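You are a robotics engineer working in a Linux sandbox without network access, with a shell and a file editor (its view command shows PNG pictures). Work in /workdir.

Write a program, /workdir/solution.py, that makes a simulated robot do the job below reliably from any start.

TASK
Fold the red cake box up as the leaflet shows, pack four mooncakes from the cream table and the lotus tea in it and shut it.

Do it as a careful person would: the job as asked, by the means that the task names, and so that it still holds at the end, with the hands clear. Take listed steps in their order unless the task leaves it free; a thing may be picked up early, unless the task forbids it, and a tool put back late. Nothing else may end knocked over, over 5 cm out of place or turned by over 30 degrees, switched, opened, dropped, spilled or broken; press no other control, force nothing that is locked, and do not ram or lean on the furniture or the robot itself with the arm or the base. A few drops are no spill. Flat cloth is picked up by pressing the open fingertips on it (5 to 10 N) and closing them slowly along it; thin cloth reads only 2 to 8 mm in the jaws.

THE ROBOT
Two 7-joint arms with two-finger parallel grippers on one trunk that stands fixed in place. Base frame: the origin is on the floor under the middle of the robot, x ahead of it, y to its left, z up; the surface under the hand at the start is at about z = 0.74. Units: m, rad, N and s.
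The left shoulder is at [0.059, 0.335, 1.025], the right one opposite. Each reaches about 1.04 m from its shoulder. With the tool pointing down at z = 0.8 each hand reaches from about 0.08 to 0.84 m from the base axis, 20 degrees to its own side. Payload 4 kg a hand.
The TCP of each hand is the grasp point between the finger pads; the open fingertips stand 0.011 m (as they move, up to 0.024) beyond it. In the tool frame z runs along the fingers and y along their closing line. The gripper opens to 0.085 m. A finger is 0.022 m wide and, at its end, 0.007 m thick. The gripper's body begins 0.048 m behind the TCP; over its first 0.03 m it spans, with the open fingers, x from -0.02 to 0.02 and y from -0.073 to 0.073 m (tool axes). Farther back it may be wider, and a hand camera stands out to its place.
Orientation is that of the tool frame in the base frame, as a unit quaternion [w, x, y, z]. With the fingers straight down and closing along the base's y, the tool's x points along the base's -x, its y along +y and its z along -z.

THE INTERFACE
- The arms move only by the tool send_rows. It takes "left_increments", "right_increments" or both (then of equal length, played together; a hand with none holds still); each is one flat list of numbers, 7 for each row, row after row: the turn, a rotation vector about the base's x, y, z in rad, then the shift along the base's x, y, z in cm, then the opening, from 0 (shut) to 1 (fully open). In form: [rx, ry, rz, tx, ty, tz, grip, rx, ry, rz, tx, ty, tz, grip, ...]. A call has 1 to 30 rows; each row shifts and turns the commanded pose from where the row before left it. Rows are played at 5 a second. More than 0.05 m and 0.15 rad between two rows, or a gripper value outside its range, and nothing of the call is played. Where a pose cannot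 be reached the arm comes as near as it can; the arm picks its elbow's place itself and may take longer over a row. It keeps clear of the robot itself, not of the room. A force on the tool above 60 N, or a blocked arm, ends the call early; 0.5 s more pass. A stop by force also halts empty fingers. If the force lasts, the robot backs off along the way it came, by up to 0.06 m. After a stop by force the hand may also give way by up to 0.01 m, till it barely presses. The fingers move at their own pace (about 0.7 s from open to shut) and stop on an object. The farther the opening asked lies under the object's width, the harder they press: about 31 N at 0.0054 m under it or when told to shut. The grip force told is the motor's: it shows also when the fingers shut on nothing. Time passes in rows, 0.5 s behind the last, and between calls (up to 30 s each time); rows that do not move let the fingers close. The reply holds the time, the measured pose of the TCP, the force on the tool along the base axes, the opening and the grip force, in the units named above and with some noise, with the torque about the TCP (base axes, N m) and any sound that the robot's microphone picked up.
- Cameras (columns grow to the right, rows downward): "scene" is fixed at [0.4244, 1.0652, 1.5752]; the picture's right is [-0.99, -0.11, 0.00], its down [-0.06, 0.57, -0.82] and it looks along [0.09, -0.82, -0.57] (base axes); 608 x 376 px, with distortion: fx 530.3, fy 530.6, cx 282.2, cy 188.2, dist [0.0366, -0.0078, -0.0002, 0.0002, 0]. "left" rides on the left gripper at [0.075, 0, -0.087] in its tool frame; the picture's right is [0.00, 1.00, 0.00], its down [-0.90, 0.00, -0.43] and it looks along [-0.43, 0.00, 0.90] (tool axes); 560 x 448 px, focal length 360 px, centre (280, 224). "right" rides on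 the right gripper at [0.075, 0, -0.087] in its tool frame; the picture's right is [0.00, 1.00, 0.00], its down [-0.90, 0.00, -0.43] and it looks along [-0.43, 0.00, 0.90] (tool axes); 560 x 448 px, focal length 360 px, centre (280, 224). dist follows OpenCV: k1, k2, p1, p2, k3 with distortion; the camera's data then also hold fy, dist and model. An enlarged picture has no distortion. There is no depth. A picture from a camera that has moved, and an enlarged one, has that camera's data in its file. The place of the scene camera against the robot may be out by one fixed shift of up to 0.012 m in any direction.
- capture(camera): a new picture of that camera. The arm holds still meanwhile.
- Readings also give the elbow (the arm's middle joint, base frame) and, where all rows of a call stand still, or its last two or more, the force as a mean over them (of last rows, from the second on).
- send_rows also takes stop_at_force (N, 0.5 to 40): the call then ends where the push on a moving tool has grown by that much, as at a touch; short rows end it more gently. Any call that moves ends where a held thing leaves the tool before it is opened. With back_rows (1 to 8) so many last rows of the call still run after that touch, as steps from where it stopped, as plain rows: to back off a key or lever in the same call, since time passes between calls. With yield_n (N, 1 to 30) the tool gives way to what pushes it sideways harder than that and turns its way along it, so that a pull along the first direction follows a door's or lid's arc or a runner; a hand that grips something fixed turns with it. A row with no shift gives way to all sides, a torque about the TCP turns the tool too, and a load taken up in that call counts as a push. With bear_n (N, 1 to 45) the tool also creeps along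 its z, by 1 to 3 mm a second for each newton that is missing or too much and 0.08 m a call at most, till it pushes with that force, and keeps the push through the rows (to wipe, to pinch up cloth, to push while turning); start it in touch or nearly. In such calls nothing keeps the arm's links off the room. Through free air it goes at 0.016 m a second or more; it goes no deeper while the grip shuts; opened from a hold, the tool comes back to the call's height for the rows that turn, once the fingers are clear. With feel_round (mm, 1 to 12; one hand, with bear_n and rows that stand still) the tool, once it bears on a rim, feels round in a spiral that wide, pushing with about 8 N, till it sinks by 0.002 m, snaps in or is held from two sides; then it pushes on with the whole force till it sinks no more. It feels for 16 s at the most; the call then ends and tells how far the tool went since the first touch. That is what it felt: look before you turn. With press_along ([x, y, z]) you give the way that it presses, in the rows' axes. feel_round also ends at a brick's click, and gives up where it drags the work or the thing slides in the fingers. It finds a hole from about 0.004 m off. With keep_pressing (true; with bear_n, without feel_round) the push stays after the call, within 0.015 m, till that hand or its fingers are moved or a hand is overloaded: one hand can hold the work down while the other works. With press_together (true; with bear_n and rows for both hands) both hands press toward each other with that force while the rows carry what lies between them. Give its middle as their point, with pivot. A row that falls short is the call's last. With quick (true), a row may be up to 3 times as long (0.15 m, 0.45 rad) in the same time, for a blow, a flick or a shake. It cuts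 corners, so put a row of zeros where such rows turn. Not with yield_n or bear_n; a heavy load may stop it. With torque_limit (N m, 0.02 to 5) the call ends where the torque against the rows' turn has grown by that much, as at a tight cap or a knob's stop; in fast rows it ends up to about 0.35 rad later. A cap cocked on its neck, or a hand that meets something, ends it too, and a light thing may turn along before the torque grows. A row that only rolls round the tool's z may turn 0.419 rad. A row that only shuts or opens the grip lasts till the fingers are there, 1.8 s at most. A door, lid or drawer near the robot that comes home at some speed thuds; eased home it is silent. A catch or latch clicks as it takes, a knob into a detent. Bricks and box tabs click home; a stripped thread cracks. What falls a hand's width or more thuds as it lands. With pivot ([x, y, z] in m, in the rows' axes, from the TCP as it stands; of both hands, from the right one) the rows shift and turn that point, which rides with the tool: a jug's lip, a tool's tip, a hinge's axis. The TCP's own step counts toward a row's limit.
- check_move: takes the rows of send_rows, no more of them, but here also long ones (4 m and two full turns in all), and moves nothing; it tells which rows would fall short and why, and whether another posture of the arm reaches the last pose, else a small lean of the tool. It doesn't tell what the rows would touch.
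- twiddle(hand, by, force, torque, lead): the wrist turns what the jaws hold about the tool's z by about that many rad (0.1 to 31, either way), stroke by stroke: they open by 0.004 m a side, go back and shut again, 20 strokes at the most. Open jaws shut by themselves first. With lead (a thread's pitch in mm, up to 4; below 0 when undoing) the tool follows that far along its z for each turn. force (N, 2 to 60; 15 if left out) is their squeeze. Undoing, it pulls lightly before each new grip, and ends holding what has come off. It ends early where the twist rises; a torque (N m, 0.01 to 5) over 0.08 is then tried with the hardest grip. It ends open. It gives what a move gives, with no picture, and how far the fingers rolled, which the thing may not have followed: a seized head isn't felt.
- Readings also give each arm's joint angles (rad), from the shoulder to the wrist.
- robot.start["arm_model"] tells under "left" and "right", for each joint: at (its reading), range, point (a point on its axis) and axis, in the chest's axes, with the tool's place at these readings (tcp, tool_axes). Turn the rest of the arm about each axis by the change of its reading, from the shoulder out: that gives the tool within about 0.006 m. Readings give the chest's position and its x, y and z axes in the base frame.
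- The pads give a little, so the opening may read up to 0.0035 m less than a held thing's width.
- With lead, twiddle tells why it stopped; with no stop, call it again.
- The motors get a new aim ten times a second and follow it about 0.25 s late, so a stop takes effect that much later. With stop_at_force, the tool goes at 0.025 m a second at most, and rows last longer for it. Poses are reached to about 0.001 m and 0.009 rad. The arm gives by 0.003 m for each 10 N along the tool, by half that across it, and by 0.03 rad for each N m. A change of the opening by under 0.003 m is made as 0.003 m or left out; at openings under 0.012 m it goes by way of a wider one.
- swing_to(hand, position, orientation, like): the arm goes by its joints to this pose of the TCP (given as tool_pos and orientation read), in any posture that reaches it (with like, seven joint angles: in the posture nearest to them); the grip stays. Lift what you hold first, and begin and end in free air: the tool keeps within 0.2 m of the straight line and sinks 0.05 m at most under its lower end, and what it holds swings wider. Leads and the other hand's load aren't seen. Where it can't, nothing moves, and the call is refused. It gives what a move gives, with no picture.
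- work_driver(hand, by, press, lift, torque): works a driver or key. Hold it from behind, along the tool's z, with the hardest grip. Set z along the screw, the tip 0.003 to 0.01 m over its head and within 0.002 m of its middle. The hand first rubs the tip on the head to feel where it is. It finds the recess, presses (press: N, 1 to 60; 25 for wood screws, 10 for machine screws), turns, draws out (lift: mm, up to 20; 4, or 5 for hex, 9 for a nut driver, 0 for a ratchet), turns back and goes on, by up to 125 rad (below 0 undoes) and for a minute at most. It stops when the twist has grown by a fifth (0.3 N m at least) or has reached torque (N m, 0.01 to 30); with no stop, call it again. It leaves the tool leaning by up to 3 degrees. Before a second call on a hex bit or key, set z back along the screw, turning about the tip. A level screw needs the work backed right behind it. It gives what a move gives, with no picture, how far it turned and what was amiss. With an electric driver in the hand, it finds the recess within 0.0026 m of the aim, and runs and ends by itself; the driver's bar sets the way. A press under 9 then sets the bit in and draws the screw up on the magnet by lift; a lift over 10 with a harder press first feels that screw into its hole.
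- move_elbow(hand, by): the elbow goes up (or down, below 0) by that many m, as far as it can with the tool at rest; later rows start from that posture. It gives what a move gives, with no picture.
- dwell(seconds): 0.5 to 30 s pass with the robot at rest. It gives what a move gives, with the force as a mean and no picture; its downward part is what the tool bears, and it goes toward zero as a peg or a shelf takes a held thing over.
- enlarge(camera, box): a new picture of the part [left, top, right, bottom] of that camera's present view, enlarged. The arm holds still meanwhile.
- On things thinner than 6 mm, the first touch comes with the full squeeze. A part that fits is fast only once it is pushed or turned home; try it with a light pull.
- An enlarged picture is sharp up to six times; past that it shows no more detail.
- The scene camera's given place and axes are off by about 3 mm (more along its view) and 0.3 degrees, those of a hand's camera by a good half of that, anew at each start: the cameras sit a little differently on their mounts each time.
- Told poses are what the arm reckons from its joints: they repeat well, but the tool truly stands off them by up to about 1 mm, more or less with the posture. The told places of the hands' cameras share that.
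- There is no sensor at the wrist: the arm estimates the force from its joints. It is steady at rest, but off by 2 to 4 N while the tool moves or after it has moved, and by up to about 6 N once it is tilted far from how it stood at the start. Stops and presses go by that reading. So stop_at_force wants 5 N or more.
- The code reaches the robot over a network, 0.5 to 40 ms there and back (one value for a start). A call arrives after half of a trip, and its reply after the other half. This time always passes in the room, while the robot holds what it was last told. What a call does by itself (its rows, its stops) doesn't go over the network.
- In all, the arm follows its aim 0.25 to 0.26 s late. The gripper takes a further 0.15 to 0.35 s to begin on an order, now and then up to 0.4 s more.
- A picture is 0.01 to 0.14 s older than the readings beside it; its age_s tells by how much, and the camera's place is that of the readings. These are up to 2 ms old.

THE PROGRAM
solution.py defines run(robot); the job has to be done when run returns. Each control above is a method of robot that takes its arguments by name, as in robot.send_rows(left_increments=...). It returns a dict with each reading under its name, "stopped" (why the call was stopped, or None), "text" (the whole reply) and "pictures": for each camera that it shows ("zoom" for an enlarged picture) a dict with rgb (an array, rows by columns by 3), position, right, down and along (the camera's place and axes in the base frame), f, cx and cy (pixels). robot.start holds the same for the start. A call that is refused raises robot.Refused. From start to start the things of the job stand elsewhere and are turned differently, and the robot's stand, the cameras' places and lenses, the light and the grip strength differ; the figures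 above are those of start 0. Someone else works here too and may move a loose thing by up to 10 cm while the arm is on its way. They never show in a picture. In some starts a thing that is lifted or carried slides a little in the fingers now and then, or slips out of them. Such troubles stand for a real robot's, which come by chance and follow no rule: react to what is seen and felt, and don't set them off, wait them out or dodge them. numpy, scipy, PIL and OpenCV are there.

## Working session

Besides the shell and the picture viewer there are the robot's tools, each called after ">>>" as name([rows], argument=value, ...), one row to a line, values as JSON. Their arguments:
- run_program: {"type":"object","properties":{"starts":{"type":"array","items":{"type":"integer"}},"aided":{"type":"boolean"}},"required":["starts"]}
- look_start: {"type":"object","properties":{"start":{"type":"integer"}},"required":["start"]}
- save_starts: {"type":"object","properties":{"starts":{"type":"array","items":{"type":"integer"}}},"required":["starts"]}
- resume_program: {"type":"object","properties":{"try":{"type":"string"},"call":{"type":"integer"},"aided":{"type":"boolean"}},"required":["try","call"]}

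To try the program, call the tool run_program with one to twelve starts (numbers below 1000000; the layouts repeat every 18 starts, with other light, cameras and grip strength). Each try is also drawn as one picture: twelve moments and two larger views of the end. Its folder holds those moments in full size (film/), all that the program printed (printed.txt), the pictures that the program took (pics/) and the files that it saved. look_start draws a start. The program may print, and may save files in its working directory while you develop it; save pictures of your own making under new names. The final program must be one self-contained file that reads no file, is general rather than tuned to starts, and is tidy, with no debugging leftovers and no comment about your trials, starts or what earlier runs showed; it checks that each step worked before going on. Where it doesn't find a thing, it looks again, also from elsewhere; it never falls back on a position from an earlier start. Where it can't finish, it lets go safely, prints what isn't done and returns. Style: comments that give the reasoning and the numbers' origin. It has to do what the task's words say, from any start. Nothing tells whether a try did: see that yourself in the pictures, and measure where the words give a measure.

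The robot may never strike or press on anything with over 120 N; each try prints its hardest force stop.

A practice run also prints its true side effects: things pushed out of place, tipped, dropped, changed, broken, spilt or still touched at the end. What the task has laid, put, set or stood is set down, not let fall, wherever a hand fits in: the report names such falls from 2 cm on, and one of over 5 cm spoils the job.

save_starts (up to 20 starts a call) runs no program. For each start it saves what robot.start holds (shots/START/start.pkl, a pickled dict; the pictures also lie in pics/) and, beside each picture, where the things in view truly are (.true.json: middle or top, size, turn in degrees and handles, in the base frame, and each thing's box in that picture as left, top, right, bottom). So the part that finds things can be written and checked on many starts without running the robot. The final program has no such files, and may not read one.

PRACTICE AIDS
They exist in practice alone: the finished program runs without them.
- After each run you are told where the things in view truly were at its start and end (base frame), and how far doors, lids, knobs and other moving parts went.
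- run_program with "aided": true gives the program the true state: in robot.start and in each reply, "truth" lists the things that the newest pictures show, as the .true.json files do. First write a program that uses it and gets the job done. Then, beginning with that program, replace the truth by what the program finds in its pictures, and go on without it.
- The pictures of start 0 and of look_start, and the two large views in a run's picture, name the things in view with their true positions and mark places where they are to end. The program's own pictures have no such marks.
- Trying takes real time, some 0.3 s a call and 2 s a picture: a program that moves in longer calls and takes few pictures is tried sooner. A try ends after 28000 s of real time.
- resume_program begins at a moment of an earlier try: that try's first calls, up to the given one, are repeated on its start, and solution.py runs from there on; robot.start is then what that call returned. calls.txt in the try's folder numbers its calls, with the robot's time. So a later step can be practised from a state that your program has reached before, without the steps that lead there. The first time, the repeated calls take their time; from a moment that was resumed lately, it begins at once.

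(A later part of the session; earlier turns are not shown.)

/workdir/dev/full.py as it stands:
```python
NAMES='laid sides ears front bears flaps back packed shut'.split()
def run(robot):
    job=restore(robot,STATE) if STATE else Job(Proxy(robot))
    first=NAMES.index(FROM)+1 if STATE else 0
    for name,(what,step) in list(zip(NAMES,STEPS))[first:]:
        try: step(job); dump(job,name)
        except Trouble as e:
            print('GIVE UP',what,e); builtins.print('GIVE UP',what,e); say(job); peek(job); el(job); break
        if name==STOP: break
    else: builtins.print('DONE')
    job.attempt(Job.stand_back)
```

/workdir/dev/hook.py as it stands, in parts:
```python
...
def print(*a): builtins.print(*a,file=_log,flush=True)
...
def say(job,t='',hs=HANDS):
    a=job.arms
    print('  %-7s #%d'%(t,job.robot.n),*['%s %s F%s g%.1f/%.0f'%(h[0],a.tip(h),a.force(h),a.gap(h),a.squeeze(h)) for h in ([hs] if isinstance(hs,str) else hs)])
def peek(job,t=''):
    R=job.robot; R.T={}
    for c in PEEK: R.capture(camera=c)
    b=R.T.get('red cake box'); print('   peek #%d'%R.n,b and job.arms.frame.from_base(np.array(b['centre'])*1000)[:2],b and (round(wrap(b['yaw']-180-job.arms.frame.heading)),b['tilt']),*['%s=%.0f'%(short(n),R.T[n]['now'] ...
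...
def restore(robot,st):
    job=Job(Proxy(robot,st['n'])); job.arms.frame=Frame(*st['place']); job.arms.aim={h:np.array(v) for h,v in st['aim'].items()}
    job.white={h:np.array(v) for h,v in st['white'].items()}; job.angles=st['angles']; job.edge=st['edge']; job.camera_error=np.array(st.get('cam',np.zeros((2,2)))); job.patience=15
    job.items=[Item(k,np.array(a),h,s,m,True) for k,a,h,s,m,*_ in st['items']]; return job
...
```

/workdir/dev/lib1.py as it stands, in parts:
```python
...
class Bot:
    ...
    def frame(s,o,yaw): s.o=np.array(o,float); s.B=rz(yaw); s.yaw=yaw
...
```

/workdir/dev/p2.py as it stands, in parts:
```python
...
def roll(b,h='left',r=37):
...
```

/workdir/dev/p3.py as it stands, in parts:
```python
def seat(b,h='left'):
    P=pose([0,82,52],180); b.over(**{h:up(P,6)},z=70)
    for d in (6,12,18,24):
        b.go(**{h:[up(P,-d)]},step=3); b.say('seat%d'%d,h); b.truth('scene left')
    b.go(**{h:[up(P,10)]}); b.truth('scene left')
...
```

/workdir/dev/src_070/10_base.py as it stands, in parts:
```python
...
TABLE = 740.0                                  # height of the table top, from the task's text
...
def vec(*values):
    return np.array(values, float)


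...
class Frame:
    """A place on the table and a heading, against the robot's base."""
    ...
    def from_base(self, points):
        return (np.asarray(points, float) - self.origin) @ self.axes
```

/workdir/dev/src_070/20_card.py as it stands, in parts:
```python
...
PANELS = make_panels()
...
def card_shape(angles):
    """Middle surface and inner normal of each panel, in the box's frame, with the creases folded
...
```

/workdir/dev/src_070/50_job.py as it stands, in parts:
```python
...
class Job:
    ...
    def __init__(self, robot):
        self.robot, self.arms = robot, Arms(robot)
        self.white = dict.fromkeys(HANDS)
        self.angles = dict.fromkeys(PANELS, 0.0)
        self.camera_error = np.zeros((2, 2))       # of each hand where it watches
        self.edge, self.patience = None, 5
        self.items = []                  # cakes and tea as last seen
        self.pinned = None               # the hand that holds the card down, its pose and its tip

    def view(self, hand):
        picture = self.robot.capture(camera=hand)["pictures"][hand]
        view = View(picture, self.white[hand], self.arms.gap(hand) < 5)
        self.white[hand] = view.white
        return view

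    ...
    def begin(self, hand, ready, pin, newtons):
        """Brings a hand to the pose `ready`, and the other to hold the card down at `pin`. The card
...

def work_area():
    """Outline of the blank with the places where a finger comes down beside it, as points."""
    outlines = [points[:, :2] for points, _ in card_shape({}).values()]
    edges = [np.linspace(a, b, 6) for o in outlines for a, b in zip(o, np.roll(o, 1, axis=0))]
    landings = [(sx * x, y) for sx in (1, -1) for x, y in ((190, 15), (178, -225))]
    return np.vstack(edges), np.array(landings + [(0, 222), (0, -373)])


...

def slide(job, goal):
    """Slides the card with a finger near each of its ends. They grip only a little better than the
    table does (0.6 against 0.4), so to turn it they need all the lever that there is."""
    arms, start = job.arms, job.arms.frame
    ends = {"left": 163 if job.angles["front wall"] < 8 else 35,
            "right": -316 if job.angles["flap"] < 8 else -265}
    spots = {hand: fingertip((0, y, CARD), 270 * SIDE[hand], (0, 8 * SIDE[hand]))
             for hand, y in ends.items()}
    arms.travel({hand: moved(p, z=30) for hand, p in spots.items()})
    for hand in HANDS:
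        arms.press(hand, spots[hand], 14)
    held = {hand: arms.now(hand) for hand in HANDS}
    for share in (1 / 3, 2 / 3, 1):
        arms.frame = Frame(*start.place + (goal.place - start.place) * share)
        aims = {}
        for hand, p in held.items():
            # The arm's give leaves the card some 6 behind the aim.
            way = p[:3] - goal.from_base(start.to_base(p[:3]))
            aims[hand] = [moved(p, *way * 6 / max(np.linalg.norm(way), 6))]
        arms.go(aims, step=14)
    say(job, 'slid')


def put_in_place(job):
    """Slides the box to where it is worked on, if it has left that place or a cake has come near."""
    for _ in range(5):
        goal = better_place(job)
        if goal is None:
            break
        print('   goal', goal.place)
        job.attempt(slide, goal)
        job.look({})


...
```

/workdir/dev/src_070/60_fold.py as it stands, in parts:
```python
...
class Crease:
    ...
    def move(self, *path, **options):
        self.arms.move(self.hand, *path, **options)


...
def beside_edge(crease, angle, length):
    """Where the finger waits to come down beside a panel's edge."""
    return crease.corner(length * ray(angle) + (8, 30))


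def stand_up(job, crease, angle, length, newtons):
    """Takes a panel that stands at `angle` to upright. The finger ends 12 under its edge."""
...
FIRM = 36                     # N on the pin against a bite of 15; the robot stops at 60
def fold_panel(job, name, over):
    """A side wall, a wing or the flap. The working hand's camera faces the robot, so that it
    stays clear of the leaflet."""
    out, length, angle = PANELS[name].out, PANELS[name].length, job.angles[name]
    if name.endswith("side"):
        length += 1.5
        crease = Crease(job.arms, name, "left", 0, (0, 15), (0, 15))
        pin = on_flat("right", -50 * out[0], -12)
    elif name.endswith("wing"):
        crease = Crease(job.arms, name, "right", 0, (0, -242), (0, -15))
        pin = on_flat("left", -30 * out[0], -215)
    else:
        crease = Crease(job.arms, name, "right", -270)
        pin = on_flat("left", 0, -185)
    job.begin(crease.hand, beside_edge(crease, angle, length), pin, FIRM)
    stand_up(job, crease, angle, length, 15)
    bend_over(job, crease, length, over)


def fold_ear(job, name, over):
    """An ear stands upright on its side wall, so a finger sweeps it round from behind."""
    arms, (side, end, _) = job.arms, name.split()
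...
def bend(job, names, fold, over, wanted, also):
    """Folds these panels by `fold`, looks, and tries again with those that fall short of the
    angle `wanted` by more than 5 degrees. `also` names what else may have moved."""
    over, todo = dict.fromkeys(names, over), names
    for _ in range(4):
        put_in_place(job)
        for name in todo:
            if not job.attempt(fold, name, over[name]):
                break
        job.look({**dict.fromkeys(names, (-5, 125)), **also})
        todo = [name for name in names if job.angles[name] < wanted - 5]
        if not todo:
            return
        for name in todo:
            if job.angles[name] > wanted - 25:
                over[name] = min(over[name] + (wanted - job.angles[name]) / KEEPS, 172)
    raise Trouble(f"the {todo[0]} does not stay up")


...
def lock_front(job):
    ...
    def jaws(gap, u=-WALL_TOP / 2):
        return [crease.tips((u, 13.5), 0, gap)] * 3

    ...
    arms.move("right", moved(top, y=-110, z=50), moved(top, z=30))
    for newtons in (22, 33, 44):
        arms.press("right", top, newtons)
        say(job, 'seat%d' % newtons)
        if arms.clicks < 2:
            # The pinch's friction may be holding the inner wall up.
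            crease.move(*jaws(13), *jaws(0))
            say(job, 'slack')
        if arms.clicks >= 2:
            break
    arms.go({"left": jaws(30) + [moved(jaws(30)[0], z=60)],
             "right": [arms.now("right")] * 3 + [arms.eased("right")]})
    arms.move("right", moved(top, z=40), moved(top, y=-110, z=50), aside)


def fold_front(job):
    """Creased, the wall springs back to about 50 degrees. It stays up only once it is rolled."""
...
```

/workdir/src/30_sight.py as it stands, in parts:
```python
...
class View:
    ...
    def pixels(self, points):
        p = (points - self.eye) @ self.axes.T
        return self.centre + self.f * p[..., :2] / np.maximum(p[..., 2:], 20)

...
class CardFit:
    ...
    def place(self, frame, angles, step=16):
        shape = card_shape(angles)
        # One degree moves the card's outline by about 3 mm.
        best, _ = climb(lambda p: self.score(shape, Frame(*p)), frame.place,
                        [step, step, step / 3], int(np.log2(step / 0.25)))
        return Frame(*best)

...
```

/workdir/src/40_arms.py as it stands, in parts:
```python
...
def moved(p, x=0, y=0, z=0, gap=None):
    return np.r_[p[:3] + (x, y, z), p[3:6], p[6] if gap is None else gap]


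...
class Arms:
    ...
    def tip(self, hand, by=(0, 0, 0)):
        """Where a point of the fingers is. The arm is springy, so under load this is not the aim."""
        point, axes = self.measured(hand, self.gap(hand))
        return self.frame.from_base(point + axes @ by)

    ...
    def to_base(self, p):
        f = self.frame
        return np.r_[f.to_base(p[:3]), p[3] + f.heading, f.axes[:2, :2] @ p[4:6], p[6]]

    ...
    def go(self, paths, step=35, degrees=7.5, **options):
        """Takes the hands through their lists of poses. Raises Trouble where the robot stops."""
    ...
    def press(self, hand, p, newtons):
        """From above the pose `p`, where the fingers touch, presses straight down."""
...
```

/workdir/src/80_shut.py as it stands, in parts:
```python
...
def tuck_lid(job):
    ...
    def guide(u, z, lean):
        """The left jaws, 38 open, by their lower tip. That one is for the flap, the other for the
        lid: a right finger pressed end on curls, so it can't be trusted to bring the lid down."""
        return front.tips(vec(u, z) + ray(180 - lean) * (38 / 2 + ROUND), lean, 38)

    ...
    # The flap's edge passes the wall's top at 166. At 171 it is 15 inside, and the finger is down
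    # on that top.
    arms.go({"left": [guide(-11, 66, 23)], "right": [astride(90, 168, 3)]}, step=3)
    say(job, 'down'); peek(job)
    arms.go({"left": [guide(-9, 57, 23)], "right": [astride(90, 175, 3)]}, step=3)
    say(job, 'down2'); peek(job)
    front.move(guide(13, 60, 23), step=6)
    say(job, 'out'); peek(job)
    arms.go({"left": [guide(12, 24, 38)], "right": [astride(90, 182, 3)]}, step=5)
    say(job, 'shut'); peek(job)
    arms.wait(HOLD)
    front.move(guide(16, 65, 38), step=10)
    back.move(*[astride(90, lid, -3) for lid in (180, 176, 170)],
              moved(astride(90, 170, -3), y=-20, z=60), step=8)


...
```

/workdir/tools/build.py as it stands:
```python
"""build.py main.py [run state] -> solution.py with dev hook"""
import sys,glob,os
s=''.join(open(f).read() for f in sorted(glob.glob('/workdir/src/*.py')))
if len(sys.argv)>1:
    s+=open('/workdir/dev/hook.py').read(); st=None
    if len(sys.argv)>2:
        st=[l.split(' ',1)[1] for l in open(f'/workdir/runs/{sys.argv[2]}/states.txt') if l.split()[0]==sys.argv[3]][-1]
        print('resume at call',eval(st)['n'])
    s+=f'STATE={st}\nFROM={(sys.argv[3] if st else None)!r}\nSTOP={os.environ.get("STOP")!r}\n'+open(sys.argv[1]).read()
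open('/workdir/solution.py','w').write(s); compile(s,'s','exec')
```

```bash
cd /workdir && python3 - <<'E'
def sub(path, old, new, count=1):
    s=open(path).read(); assert s.count(old)>=1,(path,old); open(path,'w').write(s.replace(old,new,count))
s=open('src/50_job.py').read()
a=s.index('def work_area'); b=s.index('def slide')
s=s[:a]+'''# Where a hand comes down beside each panel to fold it; the near side mirrors the far one.
LANDINGS = [("front wall", 0, 222), ("front wall", 45, 225), ("flap", 0, -373)] + [
    (f"{side} {name}", sx * x, y) for side, sx in (("far", 1), ("near", -1)) for name, x, y in
    (("side", 190, 15), ("front ear", 165, 115), ("back ear", 165, -115), ("wing", 178, -248))]


def better_place(job, patience):
    """Where the card is best worked on, or None if that is not better by `patience` than where it
    lies: square to the robot, as near as the table's edge leaves room for a finger, with room for
    the hand beside the panels that are still to fold, and with nothing in the way there."""
    corners = [points[:, :2] for points, _ in card_shape(job.angles).values()]
    outline = np.vstack([np.linspace(a, b, 6) for c in corners
                         for a, b in zip(c, np.roll(c, 1, axis=0))])
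    landings = np.reshape([at for name, *at in LANDINGS if job.angles[name] < 60], (-1, 2))
    things = np.reshape([[*item.at, TABLE] for item in job.items], (-1, 3))
    start = job.arms.frame.place

    def room(points, place):
        """Between these points and the nearest thing; 12 is as good as more."""
        local = Frame(*place).from_base(things)[:, None, :2]
        return np.linalg.norm(local - points, axis=2).min(initial=42) - 30

    def merit(place):
        # The far side is in easy reach of both hands with the floor's middle near y = 40.
        return 3 * room(landings, place) - 0.2 * (place[0] - job.edge) - 0.05 * abs(place[1] - 40)

    def worth(place):
        way = min(room(outline, start + (place - start) * k / 4) for k in (1, 2, 3, 4))
        return merit(place) + 1.5 * (way - 12)

    best = max((vec(job.edge + x, y, 0) for x in (180, 190, 200) for y in range(-60, 171, 10)),
               key=worth)
    if 170 < start[0] - job.edge < 215 and abs(start[2]) < 5 and merit(start) > worth(best) - patience:
        return None
    return Frame(*best)


'''+s[b:]
s=s.replace('''def put_in_place(job):''','''def put_in_place(job, patience=15):''').replace('goal = better_place(job)','goal = better_place(job, patience)')
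s=s.replace('''    put_in_place(job)
    job.patience = 15
''','''    put_in_place(job, patience=5)
''')
s=s.replace('''        self.edge, self.patience = None, 5
''','''        self.edge = None                 # x of the table's front edge
        self.bites = dict.fromkeys(PANELS, 0)      # how often each panel has been taken by its edge
''')
open('src/50_job.py','w').write(s)
sub('src/60_fold.py','''    job.begin(crease.hand, beside_edge(crease, angle, length), pin, FIRM)
    stand_up(job, crease, angle, length, 15)
''','''    job.begin(crease.hand, beside_edge(crease, angle, length), pin, FIRM)
    # The flap has the longest crease and the least lever, so it needs a harder bite; and so does a
    # panel that has slipped off the finger before.
    newtons = min(15 + 2 * (job.bites[name] + (name == "flap")), 21)
    job.bites[name] += 1
    stand_up(job, crease, angle, length, newtons)
''')
sub('src/60_fold.py','''    over, todo = dict.fromkeys(names, over), names
    for _ in range(4):''','''    over, todo = dict.fromkeys(names, over), names
    for _ in range(6):''')
sub('src/80_shut.py','guide(12, 24, 38)','guide(12, 25, 38)')
sub('dev/hook.py','; job.patience=15','')
E
for s in 1 2 3 14; do grep -E "push|seat|slack|click|== front" runs/070_start$s/log.txt | cut -c1-190; grep -B1 "== front" runs/070_start$s/log.txt | head -1 | cut -c1-190; done; grep -h "^bears\|^ears" runs/070_start{5,15}/states.txt | cut -c1-30
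```

```text
  push-8  #112 l [45.8 81.5 11.8] F[-2.2  3.4  6.3] g9.1/38 r [  1.1 -44.    6.9] F[-0.7 -2.3 37.1] g0.0/28
  seat22  #120 l [45.9 82.  11.7] F[-0.5  1.3  4.5] g9.1/38 r [-59.7  84.   55.6] F[-0.1 -1.4 22. ] g0.0/31
  slack   #121 l [45.7 82.7  9.7] F[0.6 1.4 0.9] g9.1/38 r [-59.5  83.8  55. ] F[-0.5 -1.  21.2] g0.0/30
  seat33  #125 l [45.9 83.   9.6] F[2.  4.  0.8] g9.1/38 r [-58.6  82.8  55.3] F[ 0.2 -2.1 32. ] g0.0/28
   !! #126 t=241.4 ['heard: click, click']
  slack   #126 l [45.6 83.2 10. ] F[-0.3  2.2  2.8] g9.1/38 r [-58.8  82.6  53.5] F[-0.1 -2.3 29.4] g0.0/28
== front #131 t=251 real 631
look #131 t=251 p18 [507.   79.7  -2.5] err[0.  2.7 0.5] fw=92/90 (wt 82) (iw 97) fs=88/89 (ffe 90) ns=86/89
  push-8  #113 l [46.6 77.2 12.1] F[ 3.4 -0.1  4.5] g21.2/25 r [  1.8 -45.1   7.1] F[-2.  -4.3 33.2] g0.0/20
  push-4  #114 l [45.6 78.  12.1] F[ 3.2 -4.4  4.1] g20.0/23 r [  0.9 -44.7   7.1] F[-2.  -4.1 33.6] g0.0/20
  push0   #115 l [45.6 81.3 12.4] F[ 2.3 -6.7  3.1] g13.2/20 r [  0.8 -44.7   7.1] F[-1.8 -3.8 33.4] g0.0/20
  push4   #116 l [45.1 83.9 12.3] F[ 2.2 -8.5  2.5] g9.2/30 r [  1.  -44.3   7.3] F[-1.  -2.6 32.8] g0.0/20
  seat22  #124 l [45.  82.4 11.6] F[ 0.8 -0.9  4.8] g9.2/30 r [-59.6  84.2  54.2] F[-1.   0.1 20.5] g0.0/24
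   !! #125 t=234.4 ['heard: click, click']
  slack   #125 l [44.  82.3  9.2] F[ 0.8 -2.2  0.3] g9.2/30 r [-59.6  84.   53.9] F[-1.2  0.7 20.9] g0.0/24
== front #130 t=243 real 554
look #130 t=243 p18 [508.   57.9  -1.3] err[-0.   0.9 -0.3] fw=91/89 (wt 82) (iw 97) fs=89/89 ns=88/89
  push-8  #138 l [45.  82.7 10.3] F[0.4 7.3 7.1] g9.3/28 r [  0.3 -43.6   6.3] F[ 2.6 -1.  31.5] g0.0/18
  seat22  #146 l [44.8 82.1 10.3] F[-1.3  0.4  4. ] g9.3/28 r [-59.2  83.6  54.6] F[ 1.2 -1.8 21.4] g0.0/22
  slack   #147 l [43.9 82.2  7.9] F[2.4 1.3 1.5] g9.3/28 r [-59.1  83.5  54.4] F[ 1.4 -2.1 20.8] g0.0/23
  seat33  #151 l [44.5 82.7  7.9] F[2.8 2.6 0.9] g9.3/28 r [-59.3  84.5  54.2] F[ 1.3 -2.4 31. ] g0.0/22
   !! #152 t=282.7 ['heard: click, click']
  slack   #152 l [43.7 82.9  8.6] F[ 0.6  2.8 -1. ] g9.3/28 r [-59.5  84.5  53. ] F[ 2.2 -2.7 28.7] g0.0/18
== front #158 t=292 real 657
look #158 t=292 p20 [507.3  37.3   3.6] err[ 0.3 -1.7 -0.4] fw=92/89 (wt 83) (iw 96) fs=90/89 ns=88/89
  push-8  #117 l [47.4 78.1 16.6] F[ 1.3 -0.9 10.6] g21.3/24 r [ -1.1 -45.6   6.6] F[-3.1 -0.3 38. ] g0.0/18
  push-4  #118 l [47.4 83.5 14.1] F[1.8 0.  6.4] g9.1/17 r [ -1.  -45.6   6.6] F[-3.1 -0.2 38. ] g0.0/18
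  seat22  #125 l [47.3 83.5 13.9] F[ 1.2 -1.1  6.6] g9.1/17 r [-60.8  84.8  55.4] F[-2.8 -2.2 23.2] g0.0/22
  slack   #126 l [45.2 84.6  9.5] F[-0.7  0.2  0.5] g9.1/27 r [-60.9  85.   54.7] F[-2.5 -1.4 22.2] g0.0/22
  seat33  #130 l [45.7 84.2  9.5] F[ 2.6  1.7 -0.7] g9.1/27 r [-60.7  83.4  55.3] F[-2.5 -1.  31.4] g0.0/22
   !! #131 t=255.0 ['heard: click, click']
  slack   #131 l [45.1 84.3  9.9] F[ 0.8  3.  -0.1] g9.1/28 r [-60.6  82.9  53.4] F[-1.7 -2.1 30.7] g0.0/18
== front #136 t=264 real 585
look #136 t=264 p18 [506.3  66.1  -0.1] err[ 1.3  0.1 -0.1] fw=95/90 (wt 81) (iw 98) fs=88/89 ns=87/89
ears {'n': 88, 'place': [596.6
bears {'n': 158, 'place': [597
ears {'n': 81, 'place': [505.5
bears {'n': 149, 'place': [506
```

```bash
cd /workdir && python3 - <<'E'
def sub(path, old, new, count=1):
    s=open(path).read(); assert s.count(old)>=1,(path,old); open(path,'w').write(s.replace(old,new,count))
sub('src/60_fold.py','''        if arms.clicks >= 2:
            break
    arms.go({"left": jaws(30)''','''        if arms.clicks >= 2:
            # The tabs click 1 short of their seat. A press nearer the inner wall levels the top.
            peek(job)
            crease.move(*jaws(14))
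            arms.press("right", moved(top, y=-2.5), 38)
            say(job, 'level'); peek(job)
            break
    arms.go({"left": jaws(30)''')
E
STOP=front python3 tools/build.py dev/full.py
```

```text
(no output)
```

>>> run_program(starts=[1,14,8], aided=true)

```text
start 1: the program ran to its end; ended at 266 s after 147 calls; force stops 0; side effects: none; picture: runs/075_start1/film.png
truly, at the start (base frame, m): red cake box middle [0.528, 0.014, 0.741], turned 149.0 degrees; mooncake middle [0.499, 0.341, 0.753], turned -63.0 degrees; red cake box inside top [0.528, 0.013, 0.743], turned 149.0 degrees; mooncake middle [0.562, -0.398, 0.753], turned -17.0 degrees; mooncake middle [0.403, 0.312, 0.753], turned -74.0 degrees; mooncake middle [0.728, -0.348, 0.753], turned 50.0 degrees; lotus tea middle [0.668, -0.224, 0.754], turned 149.0 degrees; red cake box left lid wing middle [0.52, -0.236, 0.741], turned to 0.0 degrees (shut 90.0, open 0.0); red cake box lid middle [0.418, -0.171, 0.741], turned to 0.0 degrees (shut 90.0, open 0.0); red cake box right front ear middle [0.474, 0.178, 0.741], turned to -0.0 degrees (shut 90.0, open 0.0); red cake box left back ear middle [0.584, -0.147, 0.741], turned to 0.0 degrees (shut 90.0, open 0.0); red cake box lid flap middle [0.366, -0.258, 0.741], turned to 0.0 degrees (shut 90.0, open 0.0); red cake box wall top middle [0.599, 0.133, 0.741], turned to -0.0 degrees (shut 90.0, open 0.0); red cake box inner wall middle [0.613, 0.156, 0.741], turned to -0.0 degrees (shut 90.0, open 0.0); red cake box front wall middle [0.585, 0.11, 0.741], turned to -0.0 degrees (shut 90.0, open 0.0); red cake box back wall middle [0.472, -0.081, 0.741], turned to -0.0 degrees (shut 90.0, open 0.0)
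truly, at the end (base frame, m): red cake box middle [0.509, 0.079, 0.742], turned 177.0 degrees; red cake box inside top [0.509, 0.078, 0.743], turned 177.0 degrees; mooncake middle [0.562, -0.398, 0.753], turned -17.0 degrees; mooncake middle [0.403, 0.312, 0.753], turned -74.0 degrees; mooncake middle [0.728, -0.348, 0.753], turned 50.0 degrees; lotus tea middle [0.668, -0.224, 0.754], turned 149.0 degrees; red cake box wall top middle [0.514, 0.163, 0.79], turned to 86.7 degrees (shut 90.0, open 0.0); red cake box inner wall middle [0.514, 0.159, 0.766], turned to 92.5 degrees (shut 90.0, open 0.0); red cake box front wall middle [0.514, 0.166, 0.766], turned to 89.4 degrees (shut 90.0, open 0.0); red cake box lid middle [0.497, -0.137, 0.741], turned to 0.1 degrees (shut 90.0, open 0.0); red cake box lid flap middle [0.491, -0.238, 0.742], turned to 0.0 degrees (shut 90.0, open 0.0); red cake box left side middle [0.616, 0.073, 0.766], turned to 89.1 degrees (shut 90.0, open 0.0); red cake box right side middle [0.403, 0.085, 0.766], turned to 89.1 degrees (shut 90.0, open 0.0); red cake box left lid wing middle [0.617, -0.147, 0.742], turned to 0.1 degrees (shut 90.0, open 0.0); red cake box right lid wing middle [0.376, -0.133, 0.742], turned to 0.0 degrees (shut 90.0, open 0.0); red cake box right back ear middle [0.395, -0.025, 0.765], turned to -3.9 degrees (shut 90.0, open 0.0)
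truly, parts that move: red cake box left lid wing turns from 90 (shut) to 0 (open) degrees: 0 at the start, 0 to 0.1 on the way, 0.1 at the end; red cake box lid turns from 90 (shut) to 0 (open) degrees: 0 at the start, 0 to 0.1 on the way, 0.1 at the end; red cake box right front ear turns from 90 (shut) to 0 (open) degrees: -0 at the start, -16.8 to 152 on the way, 89.6 at the end; red cake box left back ear turns from 90 (shut) to 0 (open) degrees: 0 at the start, -16.8 to 0.1 on the way, -4.2 at the end; red cake box lid flap turns from 90 (shut) to 0 (open) degrees: 0 at the start, 0 to 0 on the way, 0 at the end; red cake box wall top turns from 90 (shut) to 0 (open) degrees: -0 at the start, -0.3 to 86.7 on the way, 86.7 at the end; red cake box inner wall turns from 90 (shut) to 0 (open) degrees: -0 at the start, -0.1 to 117.9 on the way, 92.5 at the end; red cake box front wall turns from 90 (shut) to 0 (open) degrees: -0 at the start, -0 to 94.3 on the way, 89.4 at the end

start 14: the program ran to its end; ended at 277 s after 148 calls; force stops 0; side effects: none; picture: runs/075_start14/film.png
truly, at the start (base frame, m): red cake box middle [0.541, 0.159, 0.741], turned 167.0 degrees; mooncake middle [0.698, -0.118, 0.753], turned 32.0 degrees; red cake box inside top [0.541, 0.157, 0.743], turned 167.0 degrees; mooncake middle [0.577, 0.444, 0.753], turned -72.0 degrees; mooncake middle [0.597, -0.328, 0.753], turned 79.0 degrees; mooncake middle [0.454, 0.453, 0.753], turned -128.0 degrees; lotus tea middle [0.813, -0.245, 0.754], turned 85.0 degrees; red cake box lid flap middle [0.472, -0.151, 0.741], turned to 0.0 degrees (shut 90.0, open 0.0); red cake box lid middle [0.494, -0.052, 0.741], turned to 0.0 degrees (shut 90.0, open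 0.0); red cake box left lid wing middle [0.611, -0.081, 0.741], turned to 0.0 degrees (shut 90.0, open 0.0); red cake box right lid wing middle [0.375, -0.029, 0.741], turned to 0.0 degrees (shut 90.0, open 0.0); red cake box inner wall middle [0.577, 0.32, 0.741], turned to -0.0 degrees (shut 90.0, open 0.0); red cake box back wall middle [0.517, 0.051, 0.741], turned to -0.0 degrees (shut 90.0, open 0.0); red cake box wall top middle [0.571, 0.294, 0.741], turned to -0.0 degrees (shut 90.0, open 0.0); red cake box left back ear middle [0.644, 0.023, 0.741], turned to 0.0 degrees (shut 90.0, open 0.0); red cake box front wall middle [0.565, 0.267, 0.741], turned to -0.0 degrees (shut 90.0, open 0.0)
truly, at the end (base frame, m): red cake box middle [0.503, 0.064, 0.742], turned -180.0 degrees; mooncake middle [0.698, -0.118, 0.753], turned 32.0 degrees; red cake box inside top [0.503, 0.063, 0.743], turned -180.0 degrees; mooncake middle [0.577, 0.444, 0.753], turned -72.0 degrees; mooncake middle [0.597, -0.328, 0.753], turned 79.0 degrees; mooncake middle [0.454, 0.453, 0.753], turned -128.0 degrees; lotus tea middle [0.813, -0.245, 0.754], turned 85.0 degrees; red cake box wall top middle [0.503, 0.148, 0.789], turned to 91.6 degrees (shut 90.0, open 0.0); red cake box front wall middle [0.503, 0.151, 0.766], turned to 89.4 degrees (shut 90.0, open 0.0); red cake box inner wall middle [0.503, 0.144, 0.766], turned to 87.5 degrees (shut 90.0, open 0.0); red cake box lid middle [0.504, -0.152, 0.741], turned to 0.0 degrees (shut 90.0, open 0.0); red cake box lid flap middle [0.504, -0.253, 0.742], turned to 0.0 degrees (shut 90.0, open 0.0); red cake box left side middle [0.61, 0.065, 0.766], turned to 89.5 degrees (shut 90.0, open 0.0); red cake box right side middle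 [0.396, 0.064, 0.766], turned to 89.5 degrees (shut 90.0, open 0.0); red cake box right lid wing middle [0.383, -0.155, 0.742], turned to 0.0 degrees (shut 90.0, open 0.0); red cake box left lid wing middle [0.624, -0.154, 0.742], turned to 0.0 degrees (shut 90.0, open 0.0)
truly, parts that move: red cake box lid flap turns from 90 (shut) to 0 (open) degrees: 0 at the start, 0 to 0 on the way, 0 at the end; red cake box lid turns from 90 (shut) to 0 (open) degrees: 0 at the start, 0 to 0 on the way, 0 at the end; red cake box left lid wing turns from 90 (shut) to 0 (open) degrees: 0 at the start, 0 to 0 on the way, 0 at the end; red cake box right lid wing turns from 90 (shut) to 0 (open) degrees: 0 at the start, 0 to 0 on the way, 0 at the end; red cake box inner wall turns from 90 (shut) to 0 (open) degrees: -0 at the start, -0.2 to 116.9 on the way, 87.5 at the end; red cake box back wall turns from 90 (shut) to 0 (open) degrees: -0 at the start, -1.5 to 0.1 on the way, -0 at the end; red cake box wall top turns from 90 (shut) to 0 (open) degrees: -0 at the start, -0.3 to 91.6 on the way, 91.6 at the end; red cake box left back ear turns from 90 (shut) to 0 (open) degrees: 0 at the start, -19 to 0.1 on the way, -6 at the end

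start 8: the program ran to its end; ended at 295 s after 159 calls; force stops 0; side effects: none; picture: runs/075_start8/film.png
truly, at the start (base frame, m): red cake box middle [0.483, 0.101, 0.741], turned 144.0 degrees; mooncake middle [0.602, 0.42, 0.753], turned -38.0 degrees; red cake box inside top [0.482, 0.1, 0.743], turned 144.0 degrees; mooncake middle [0.626, -0.343, 0.753], turned -5.0 degrees; mooncake middle [0.53, -0.348, 0.753], turned -8.0 degrees; mooncake middle [0.391, 0.36, 0.753], turned -75.0 degrees; lotus tea middle [0.625, -0.208, 0.754], turned -74.0 degrees; red cake box right front ear middle [0.443, 0.269, 0.741], turned to -0.0 degrees (shut 90.0, open 0.0); red cake box left lid wing middle [0.452, -0.147, 0.741], turned to 0.0 degrees (shut 90.0, open 0.0); red cake box front wall middle [0.547, 0.191, 0.741], turned to -0.0 degrees (shut 90.0, open 0.0); red cake box wall top middle [0.564, 0.213, 0.741], turned to -0.0 degrees (shut 90.0, open 0.0); red cake box inner wall middle [0.579, 0.235, 0.741], turned to -0.0 degrees (shut 90.0, open 0.0); red cake box left back ear middle [0.524, -0.064, 0.741], turned to 0.0 degrees (shut 90.0, open 0.0); red cake box right side middle [0.377, 0.178, 0.741], turned to 0.0 degrees (shut 90.0, open 0.0); red cake box lid middle [0.356, -0.074, 0.741], turned to 0.0 degrees (shut 90.0, open 0.0); red cake box back wall middle [0.418, 0.011, 0.741], turned to -0.0 degrees (shut 90.0, open 0.0)
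truly, at the end (base frame, m): red cake box middle [0.494, 0.128, 0.742], turned 178.0 degrees; red cake box inside top [0.494, 0.126, 0.743], turned 178.0 degrees; mooncake middle [0.626, -0.343, 0.753], turned -5.0 degrees; mooncake middle [0.53, -0.348, 0.753], turned -8.0 degrees; mooncake middle [0.391, 0.36, 0.753], turned -75.0 degrees; lotus tea middle [0.625, -0.208, 0.754], turned -74.0 degrees; red cake box wall top middle [0.497, 0.211, 0.79], turned to 89.5 degrees (shut 90.0, open 0.0); red cake box inner wall middle [0.497, 0.207, 0.766], turned to 89.6 degrees (shut 90.0, open 0.0); red cake box front wall middle [0.497, 0.214, 0.766], turned to 89.4 degrees (shut 90.0, open 0.0); red cake box lid middle [0.485, -0.088, 0.741], turned to 0.0 degrees (shut 90.0, open 0.0); red cake box lid flap middle [0.482, -0.189, 0.742], turned to 0.0 degrees (shut 90.0, open 0.0); red cake box left side middle [0.601, 0.124, 0.766], turned to 89.2 degrees (shut 90.0, open 0.0); red cake box right side middle [0.387, 0.132, 0.766], turned to 89.2 degrees (shut 90.0, open 0.0); red cake box left lid wing middle [0.606, -0.096, 0.742], turned to 0.0 degrees (shut 90.0, open 0.0); red cake box right lid wing middle [0.365, -0.087, 0.742], turned to 0.0 degrees (shut 90.0, open 0.0); red cake box left back ear middle [0.601, 0.014, 0.765], turned to -8.9 degrees (shut 90.0, open 0.0)
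truly, parts that move: red cake box right front ear turns from 90 (shut) to 0 (open) degrees: -0 at the start, -19.3 to 154 on the way, 89.6 at the end; red cake box left lid wing turns from 90 (shut) to 0 (open) degrees: 0 at the start, 0 to 0 on the way, 0 at the end; red cake box front wall turns from 90 (shut) to 0 (open) degrees: -0 at the start, -0 to 94 on the way, 89.4 at the end; red cake box wall top turns from 90 (shut) to 0 (open) degrees: -0 at the start, -0.3 to 89.5 on the way, 89.5 at the end; red cake box inner wall turns from 90 (shut) to 0 (open) degrees: -0 at the start, -0.2 to 117.6 on the way, 89.6 at the end; red cake box left back ear turns from 90 (shut) to 0 (open) degrees: 0 at the start, -23.4 to 0.1 on the way, -8.9 at the end; red cake box right side turns from 90 (shut) to 0 (open) degrees: 0 at the start, 0 to 143.1 on the way, 89.2 at the end; red cake box lid turns from 90 (shut) to 0 (open) degrees: 0 at the start, 0 to 0 on the way, 0 at the end
```

```bash
cd /workdir && cat >> dev/hook.py <<'E'
_in_jaws=in_jaws
def in_jaws(job,hand,kind):
    arms=job.arms; view=job.view(hand); column,row=view.pixels(arms.frame.to_base(arms.tip(hand))).astype(int)
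    print('   jawcam',kind,column,row,'%.2f'%view.tinge[kind][row-20:row+20,column-20:column+20].mean())
    return _in_jaws(job,hand,kind)
E
python3 tools/build.py dev/full.py
```

```text
(no output)
```

>>> run_program(starts=[10,12,15,16,5,0,4,7,8,9,13,14], aided=true)

```text
start 10: the program ran to its end; ended at 726 s after 417 calls; force stops 0; side effects: none; picture: runs/076_start10/film.png
truly, at the start (base frame, m): red cake box middle [0.572, 0.063, 0.741], turned -167.0 degrees; mooncake middle [0.693, 0.317, 0.753], turned -49.0 degrees; red cake box inside top [0.572, 0.061, 0.743], turned -167.0 degrees; mooncake middle [0.424, 0.387, 0.753], turned -90.0 degrees; mooncake middle [0.677, -0.285, 0.753], turned -114.0 degrees; mooncake middle [0.647, -0.401, 0.753], turned -69.0 degrees; lotus tea middle [0.849, -0.235, 0.754], turned 6.0 degrees; red cake box wall top middle [0.541, 0.198, 0.741], turned to -0.0 degrees (shut 90.0, open 0.0); red cake box inner wall middle [0.536, 0.224, 0.741], turned to -0.0 degrees (shut 90.0, open 0.0); red cake box front wall middle [0.547, 0.171, 0.741], turned to -0.0 degrees (shut 90.0, open 0.0); red cake box right front ear middle [0.42, 0.144, 0.741], turned to -0.0 degrees (shut 90.0, open 0.0); red cake box right lid wing middle [0.502, -0.178, 0.741], turned to 0.0 degrees (shut 90.0, open 0.0); red cake box left front ear middle [0.674, 0.201, 0.741], turned to -0.0 degrees (shut 90.0, open 0.0); red cake box right side middle [0.444, 0.034, 0.741], turned to 0.0 degrees (shut 90.0, open 0.0); red cake box right back ear middle [0.468, -0.073, 0.741], turned to 0.0 degrees (shut 90.0, open 0.0); red cake box left side middle [0.699, 0.091, 0.741], turned to 0.0 degrees (shut 90.0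, open 0.0)
truly, at the end (base frame, m): red cake box middle [0.563, 0.131, 0.741], turned 179.0 degrees; red cake box wall top middle [0.564, 0.214, 0.79], turned to 87.2 degrees (shut 90.0, open 0.0); red cake box lid middle [0.563, 0.125, 0.786], turned to 93.3 degrees (shut 90.0, open 0.0); red cake box inner wall middle [0.564, 0.21, 0.766], turned to 92.0 degrees (shut 90.0, open 0.0); red cake box front wall middle [0.565, 0.217, 0.766], turned to 89.4 degrees (shut 90.0, open 0.0); red cake box right lid wing middle [0.461, 0.129, 0.767], turned to 90.1 degrees (shut 90.0, open 0.0); red cake box right side middle [0.456, 0.132, 0.766], turned to 89.5 degrees (shut 90.0, open 0.0); red cake box left side middle [0.67, 0.129, 0.766], turned to 89.5 degrees (shut 90.0, open 0.0); red cake box back wall middle [0.562, 0.044, 0.766], turned to 89.0 degrees (shut 90.0, open 0.0); box leaflet middle [0.925, 0.093, 0.873], turned -78.0 degrees
truly, parts that move: red cake box wall top turns from 90 (shut) to 0 (open) degrees: -0 at the start, -0 to 87.4 on the way, 87.2 at the end; red cake box inner wall turns from 90 (shut) to 0 (open) degrees: -0 at the start, -0 to 120.2 on the way, 92 at the end; red cake box front wall turns from 90 (shut) to 0 (open) degrees: -0 at the start, -0 to 96.3 on the way, 89.4 at the end; red cake box right front ear turns from 90 (shut) to 0 (open) degrees: -0 at the start, -18.2 to 151.7 on the way, 89.6 at the end; red cake box right lid wing turns from 90 (shut) to 0 (open) degrees: 0 at the start, 0 to 159.2 on the way, 90.1 at the end; red cake box left front ear turns from 90 (shut) to 0 (open) degrees: -0 at the start, -15.8 to 151.2 on the way, 89.6 at the end; red cake box right side turns from 90 (shut) to 0 (open)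 degrees: 0 at the start, 0 to 142.7 on the way, 89.5 at the end; red cake box right back ear turns from 90 (shut) to 0 (open) degrees: 0 at the start, -18.2 to 155.2 on the way, 89.5 at the end
DONE

start 12: the program ran to its end; ended at 703 s after 422 calls; force stops 0; side effects: none; picture: runs/076_start12/film.png
truly, at the start (base frame, m): red cake box middle [0.616, 0.074, 0.741], turned -169.0 degrees; mooncake middle [0.595, -0.334, 0.753], turned -174.0 degrees; red cake box inside top [0.616, 0.073, 0.743], turned -169.0 degrees; mooncake middle [0.479, 0.355, 0.753], turned -94.0 degrees; mooncake middle [0.483, -0.37, 0.753], turned -13.0 degrees; mooncake middle [0.397, 0.365, 0.753], turned -112.0 degrees; lotus tea middle [0.682, -0.356, 0.754], turned 97.0 degrees; red cake box right front ear middle [0.467, 0.161, 0.741], turned to -0.0 degrees (shut 90.0, open 0.0); red cake box inner wall middle [0.585, 0.237, 0.741], turned to -0.0 degrees (shut 90.0, open 0.0); red cake box wall top middle [0.59, 0.21, 0.741], turned to -0.0 degrees (shut 90.0, open 0.0); red cake box front wall middle [0.595, 0.183, 0.741], turned to -0.0 degrees (shut 90.0, open 0.0); red cake box right side middle [0.488, 0.05, 0.741], turned to 0.0 degrees (shut 90.0, open 0.0); red cake box right lid wing middle [0.538, -0.163, 0.741], turned to 0.0 degrees (shut 90.0, open 0.0); red cake box left front ear middle [0.723, 0.209, 0.741], turned to -0.0 degrees (shut 90.0, open 0.0); red cake box right back ear middle [0.508, -0.058, 0.741], turned to 0.0 degrees (shut 90.0, open 0.0); red cake box lid middle [0.656, -0.138, 0.741], turned to 0.0 degrees (shut 90.0, open 0.0)
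truly, at the end (base frame, m): red cake box wall top middle [0.508, 0.143, 0.789], turned to 91.2 degrees (shut 90.0, open 0.0); red cake box lid middle [0.514, 0.054, 0.787], turned to 91.9 degrees (shut 90.0, open 0.0); red cake box front wall middle [0.508, 0.146, 0.766], turned to 89.4 degrees (shut 90.0, open 0.0); red cake box inner wall middle [0.508, 0.139, 0.766], turned to 87.9 degrees (shut 90.0, open 0.0); red cake box right lid wing middle [0.412, 0.051, 0.768], turned to 90.5 degrees (shut 90.0, open 0.0); red cake box right side middle [0.407, 0.053, 0.766], turned to 89.4 degrees (shut 90.0, open 0.0); red cake box left side middle [0.62, 0.066, 0.766], turned to 89.4 degrees (shut 90.0, open 0.0); red cake box back wall middle [0.519, -0.027, 0.766], turned to 90.1 degrees (shut 90.0, open 0.0)
truly, parts that move: red cake box right front ear turns from 90 (shut) to 0 (open) degrees: -0 at the start, -16.7 to 152.8 on the way, 89.6 at the end; red cake box inner wall turns from 90 (shut) to 0 (open) degrees: -0 at the start, -0.3 to 109.7 on the way, 87.9 at the end; red cake box wall top turns from 90 (shut) to 0 (open) degrees: -0 at the start, -0.3 to 96.5 on the way, 91.2 at the end; red cake box front wall turns from 90 (shut) to 0 (open) degrees: -0 at the start, -0 to 93.1 on the way, 89.4 at the end; red cake box right side turns from 90 (shut) to 0 (open) degrees: 0 at the start, 0 to 142.1 on the way, 89.4 at the end; red cake box right lid wing turns from 90 (shut) to 0 (open) degrees: 0 at the start, 0 to 157.3 on the way, 90.5 at the end; red cake box left front ear turns from 90 (shut) to 0 (open) degrees: -0 at the start, -15.8 to 150.8 on the way, 89.6 at the end; red cake box right back ear turns from 90 (shut) to 0 (open) degrees: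 0 at the start, -16.7 to 155.9 on the way, 89.7 at the end
DONE

start 15: the program ran to its end; ended at 777 s after 479 calls; force stops 0; side effects: mooncake broken; picture: runs/076_start15/film.png
truly, at the start (base frame, m): red cake box middle [0.485, 0.026, 0.741], turned 167.0 degrees; mooncake middle [0.574, -0.369, 0.753], turned -9.0 degrees; red cake box inside top [0.484, 0.024, 0.743], turned 167.0 degrees; mooncake middle [0.485, 0.33, 0.753], turned -94.0 degrees; mooncake middle [0.62, 0.336, 0.753], turned -96.0 degrees; mooncake middle [0.406, -0.37, 0.753], turned -49.0 degrees; lotus tea middle [0.694, -0.192, 0.754], turned 121.0 degrees; red cake box right front ear middle [0.383, 0.165, 0.741], turned to -0.0 degrees (shut 90.0, open 0.0); red cake box front wall middle [0.51, 0.133, 0.741], turned to -0.0 degrees (shut 90.0, open 0.0); red cake box wall top middle [0.516, 0.16, 0.741], turned to -0.0 degrees (shut 90.0, open 0.0); red cake box inner wall middle [0.522, 0.186, 0.741], turned to -0.0 degrees (shut 90.0, open 0.0); red cake box lid flap middle [0.412, -0.283, 0.741], turned to 0.0 degrees (shut 90.0, open 0.0); red cake box left lid wing middle [0.552, -0.216, 0.741], turned to 0.0 degrees (shut 90.0, open 0.0); red cake box lid middle [0.435, -0.185, 0.741], turned to 0.0 degrees (shut 90.0, open 0.0); red cake box right side middle [0.357, 0.055, 0.741], turned to 0.0 degrees (shut 90.0, open 0.0); red cake box back wall middle [0.459, -0.082, 0.741], turned to -0.0 degrees (shut 90.0, open 0.0)
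truly, at the end (base frame, m): red cake box middle [0.509, 0.012, 0.741], turned 179.0 degrees; red cake box wall top middle [0.511, 0.096, 0.79], turned to 87.7 degrees (shut 90.0, open 0.0); red cake box lid middle [0.509, 0.007, 0.787], turned to 92.2 degrees (shut 90.0, open 0.0); red cake box inner wall middle [0.511, 0.092, 0.766], turned to 91.4 degrees (shut 90.0, open 0.0); red cake box front wall middle [0.511, 0.099, 0.766], turned to 89.4 degrees (shut 90.0, open 0.0); red cake box left lid wing middle [0.61, 0.007, 0.768], turned to 92.9 degrees (shut 90.0, open 0.0); red cake box right lid wing middle [0.407, 0.012, 0.768], turned to 90.4 degrees (shut 90.0, open 0.0); red cake box left side middle [0.616, 0.01, 0.766], turned to 89.4 degrees (shut 90.0, open 0.0); red cake box right side middle [0.402, 0.015, 0.766], turned to 89.4 degrees (shut 90.0, open 0.0); red cake box back wall middle [0.507, -0.074, 0.766], turned to 89.8 degrees (shut 90.0, open 0.0); box leaflet middle [0.898, 0.047, 0.873], turned -86.0 degrees
truly, parts that move: red cake box right front ear turns from 90 (shut) to 0 (open) degrees: -0 at the start, -16 to 150.7 on the way, 89.6 at the end; red cake box front wall turns from 90 (shut) to 0 (open) degrees: -0 at the start, -0 to 93.7 on the way, 89.4 at the end; red cake box wall top turns from 90 (shut) to 0 (open) degrees: -0 at the start, -0.3 to 87.9 on the way, 87.7 at the end; red cake box inner wall turns from 90 (shut) to 0 (open) degrees: -0 at the start, -0.3 to 113.8 on the way, 91.4 at the end; red cake box lid flap turns from 90 (shut) to 0 (open) degrees: 0 at the start, 0 to 114.9 on the way, 87.9 at the end; red cake box left lid wing turns from 90 (shut) to 0 (open) degrees: 0 at the start, 0 to 159.4 on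 the way, 92.9 at the end; red cake box lid turns from 90 (shut) to 0 (open) degrees: 0 at the start, -11.2 to 92.2 on the way, 92.2 at the end; red cake box right side turns from 90 (shut) to 0 (open) degrees: 0 at the start, 0 to 141.8 on the way, 89.4 at the end
DONE

start 16: the program ran to its end; ended at 730 s after 419 calls; force stops 0; side effects: none; picture: runs/076_start16/film.png
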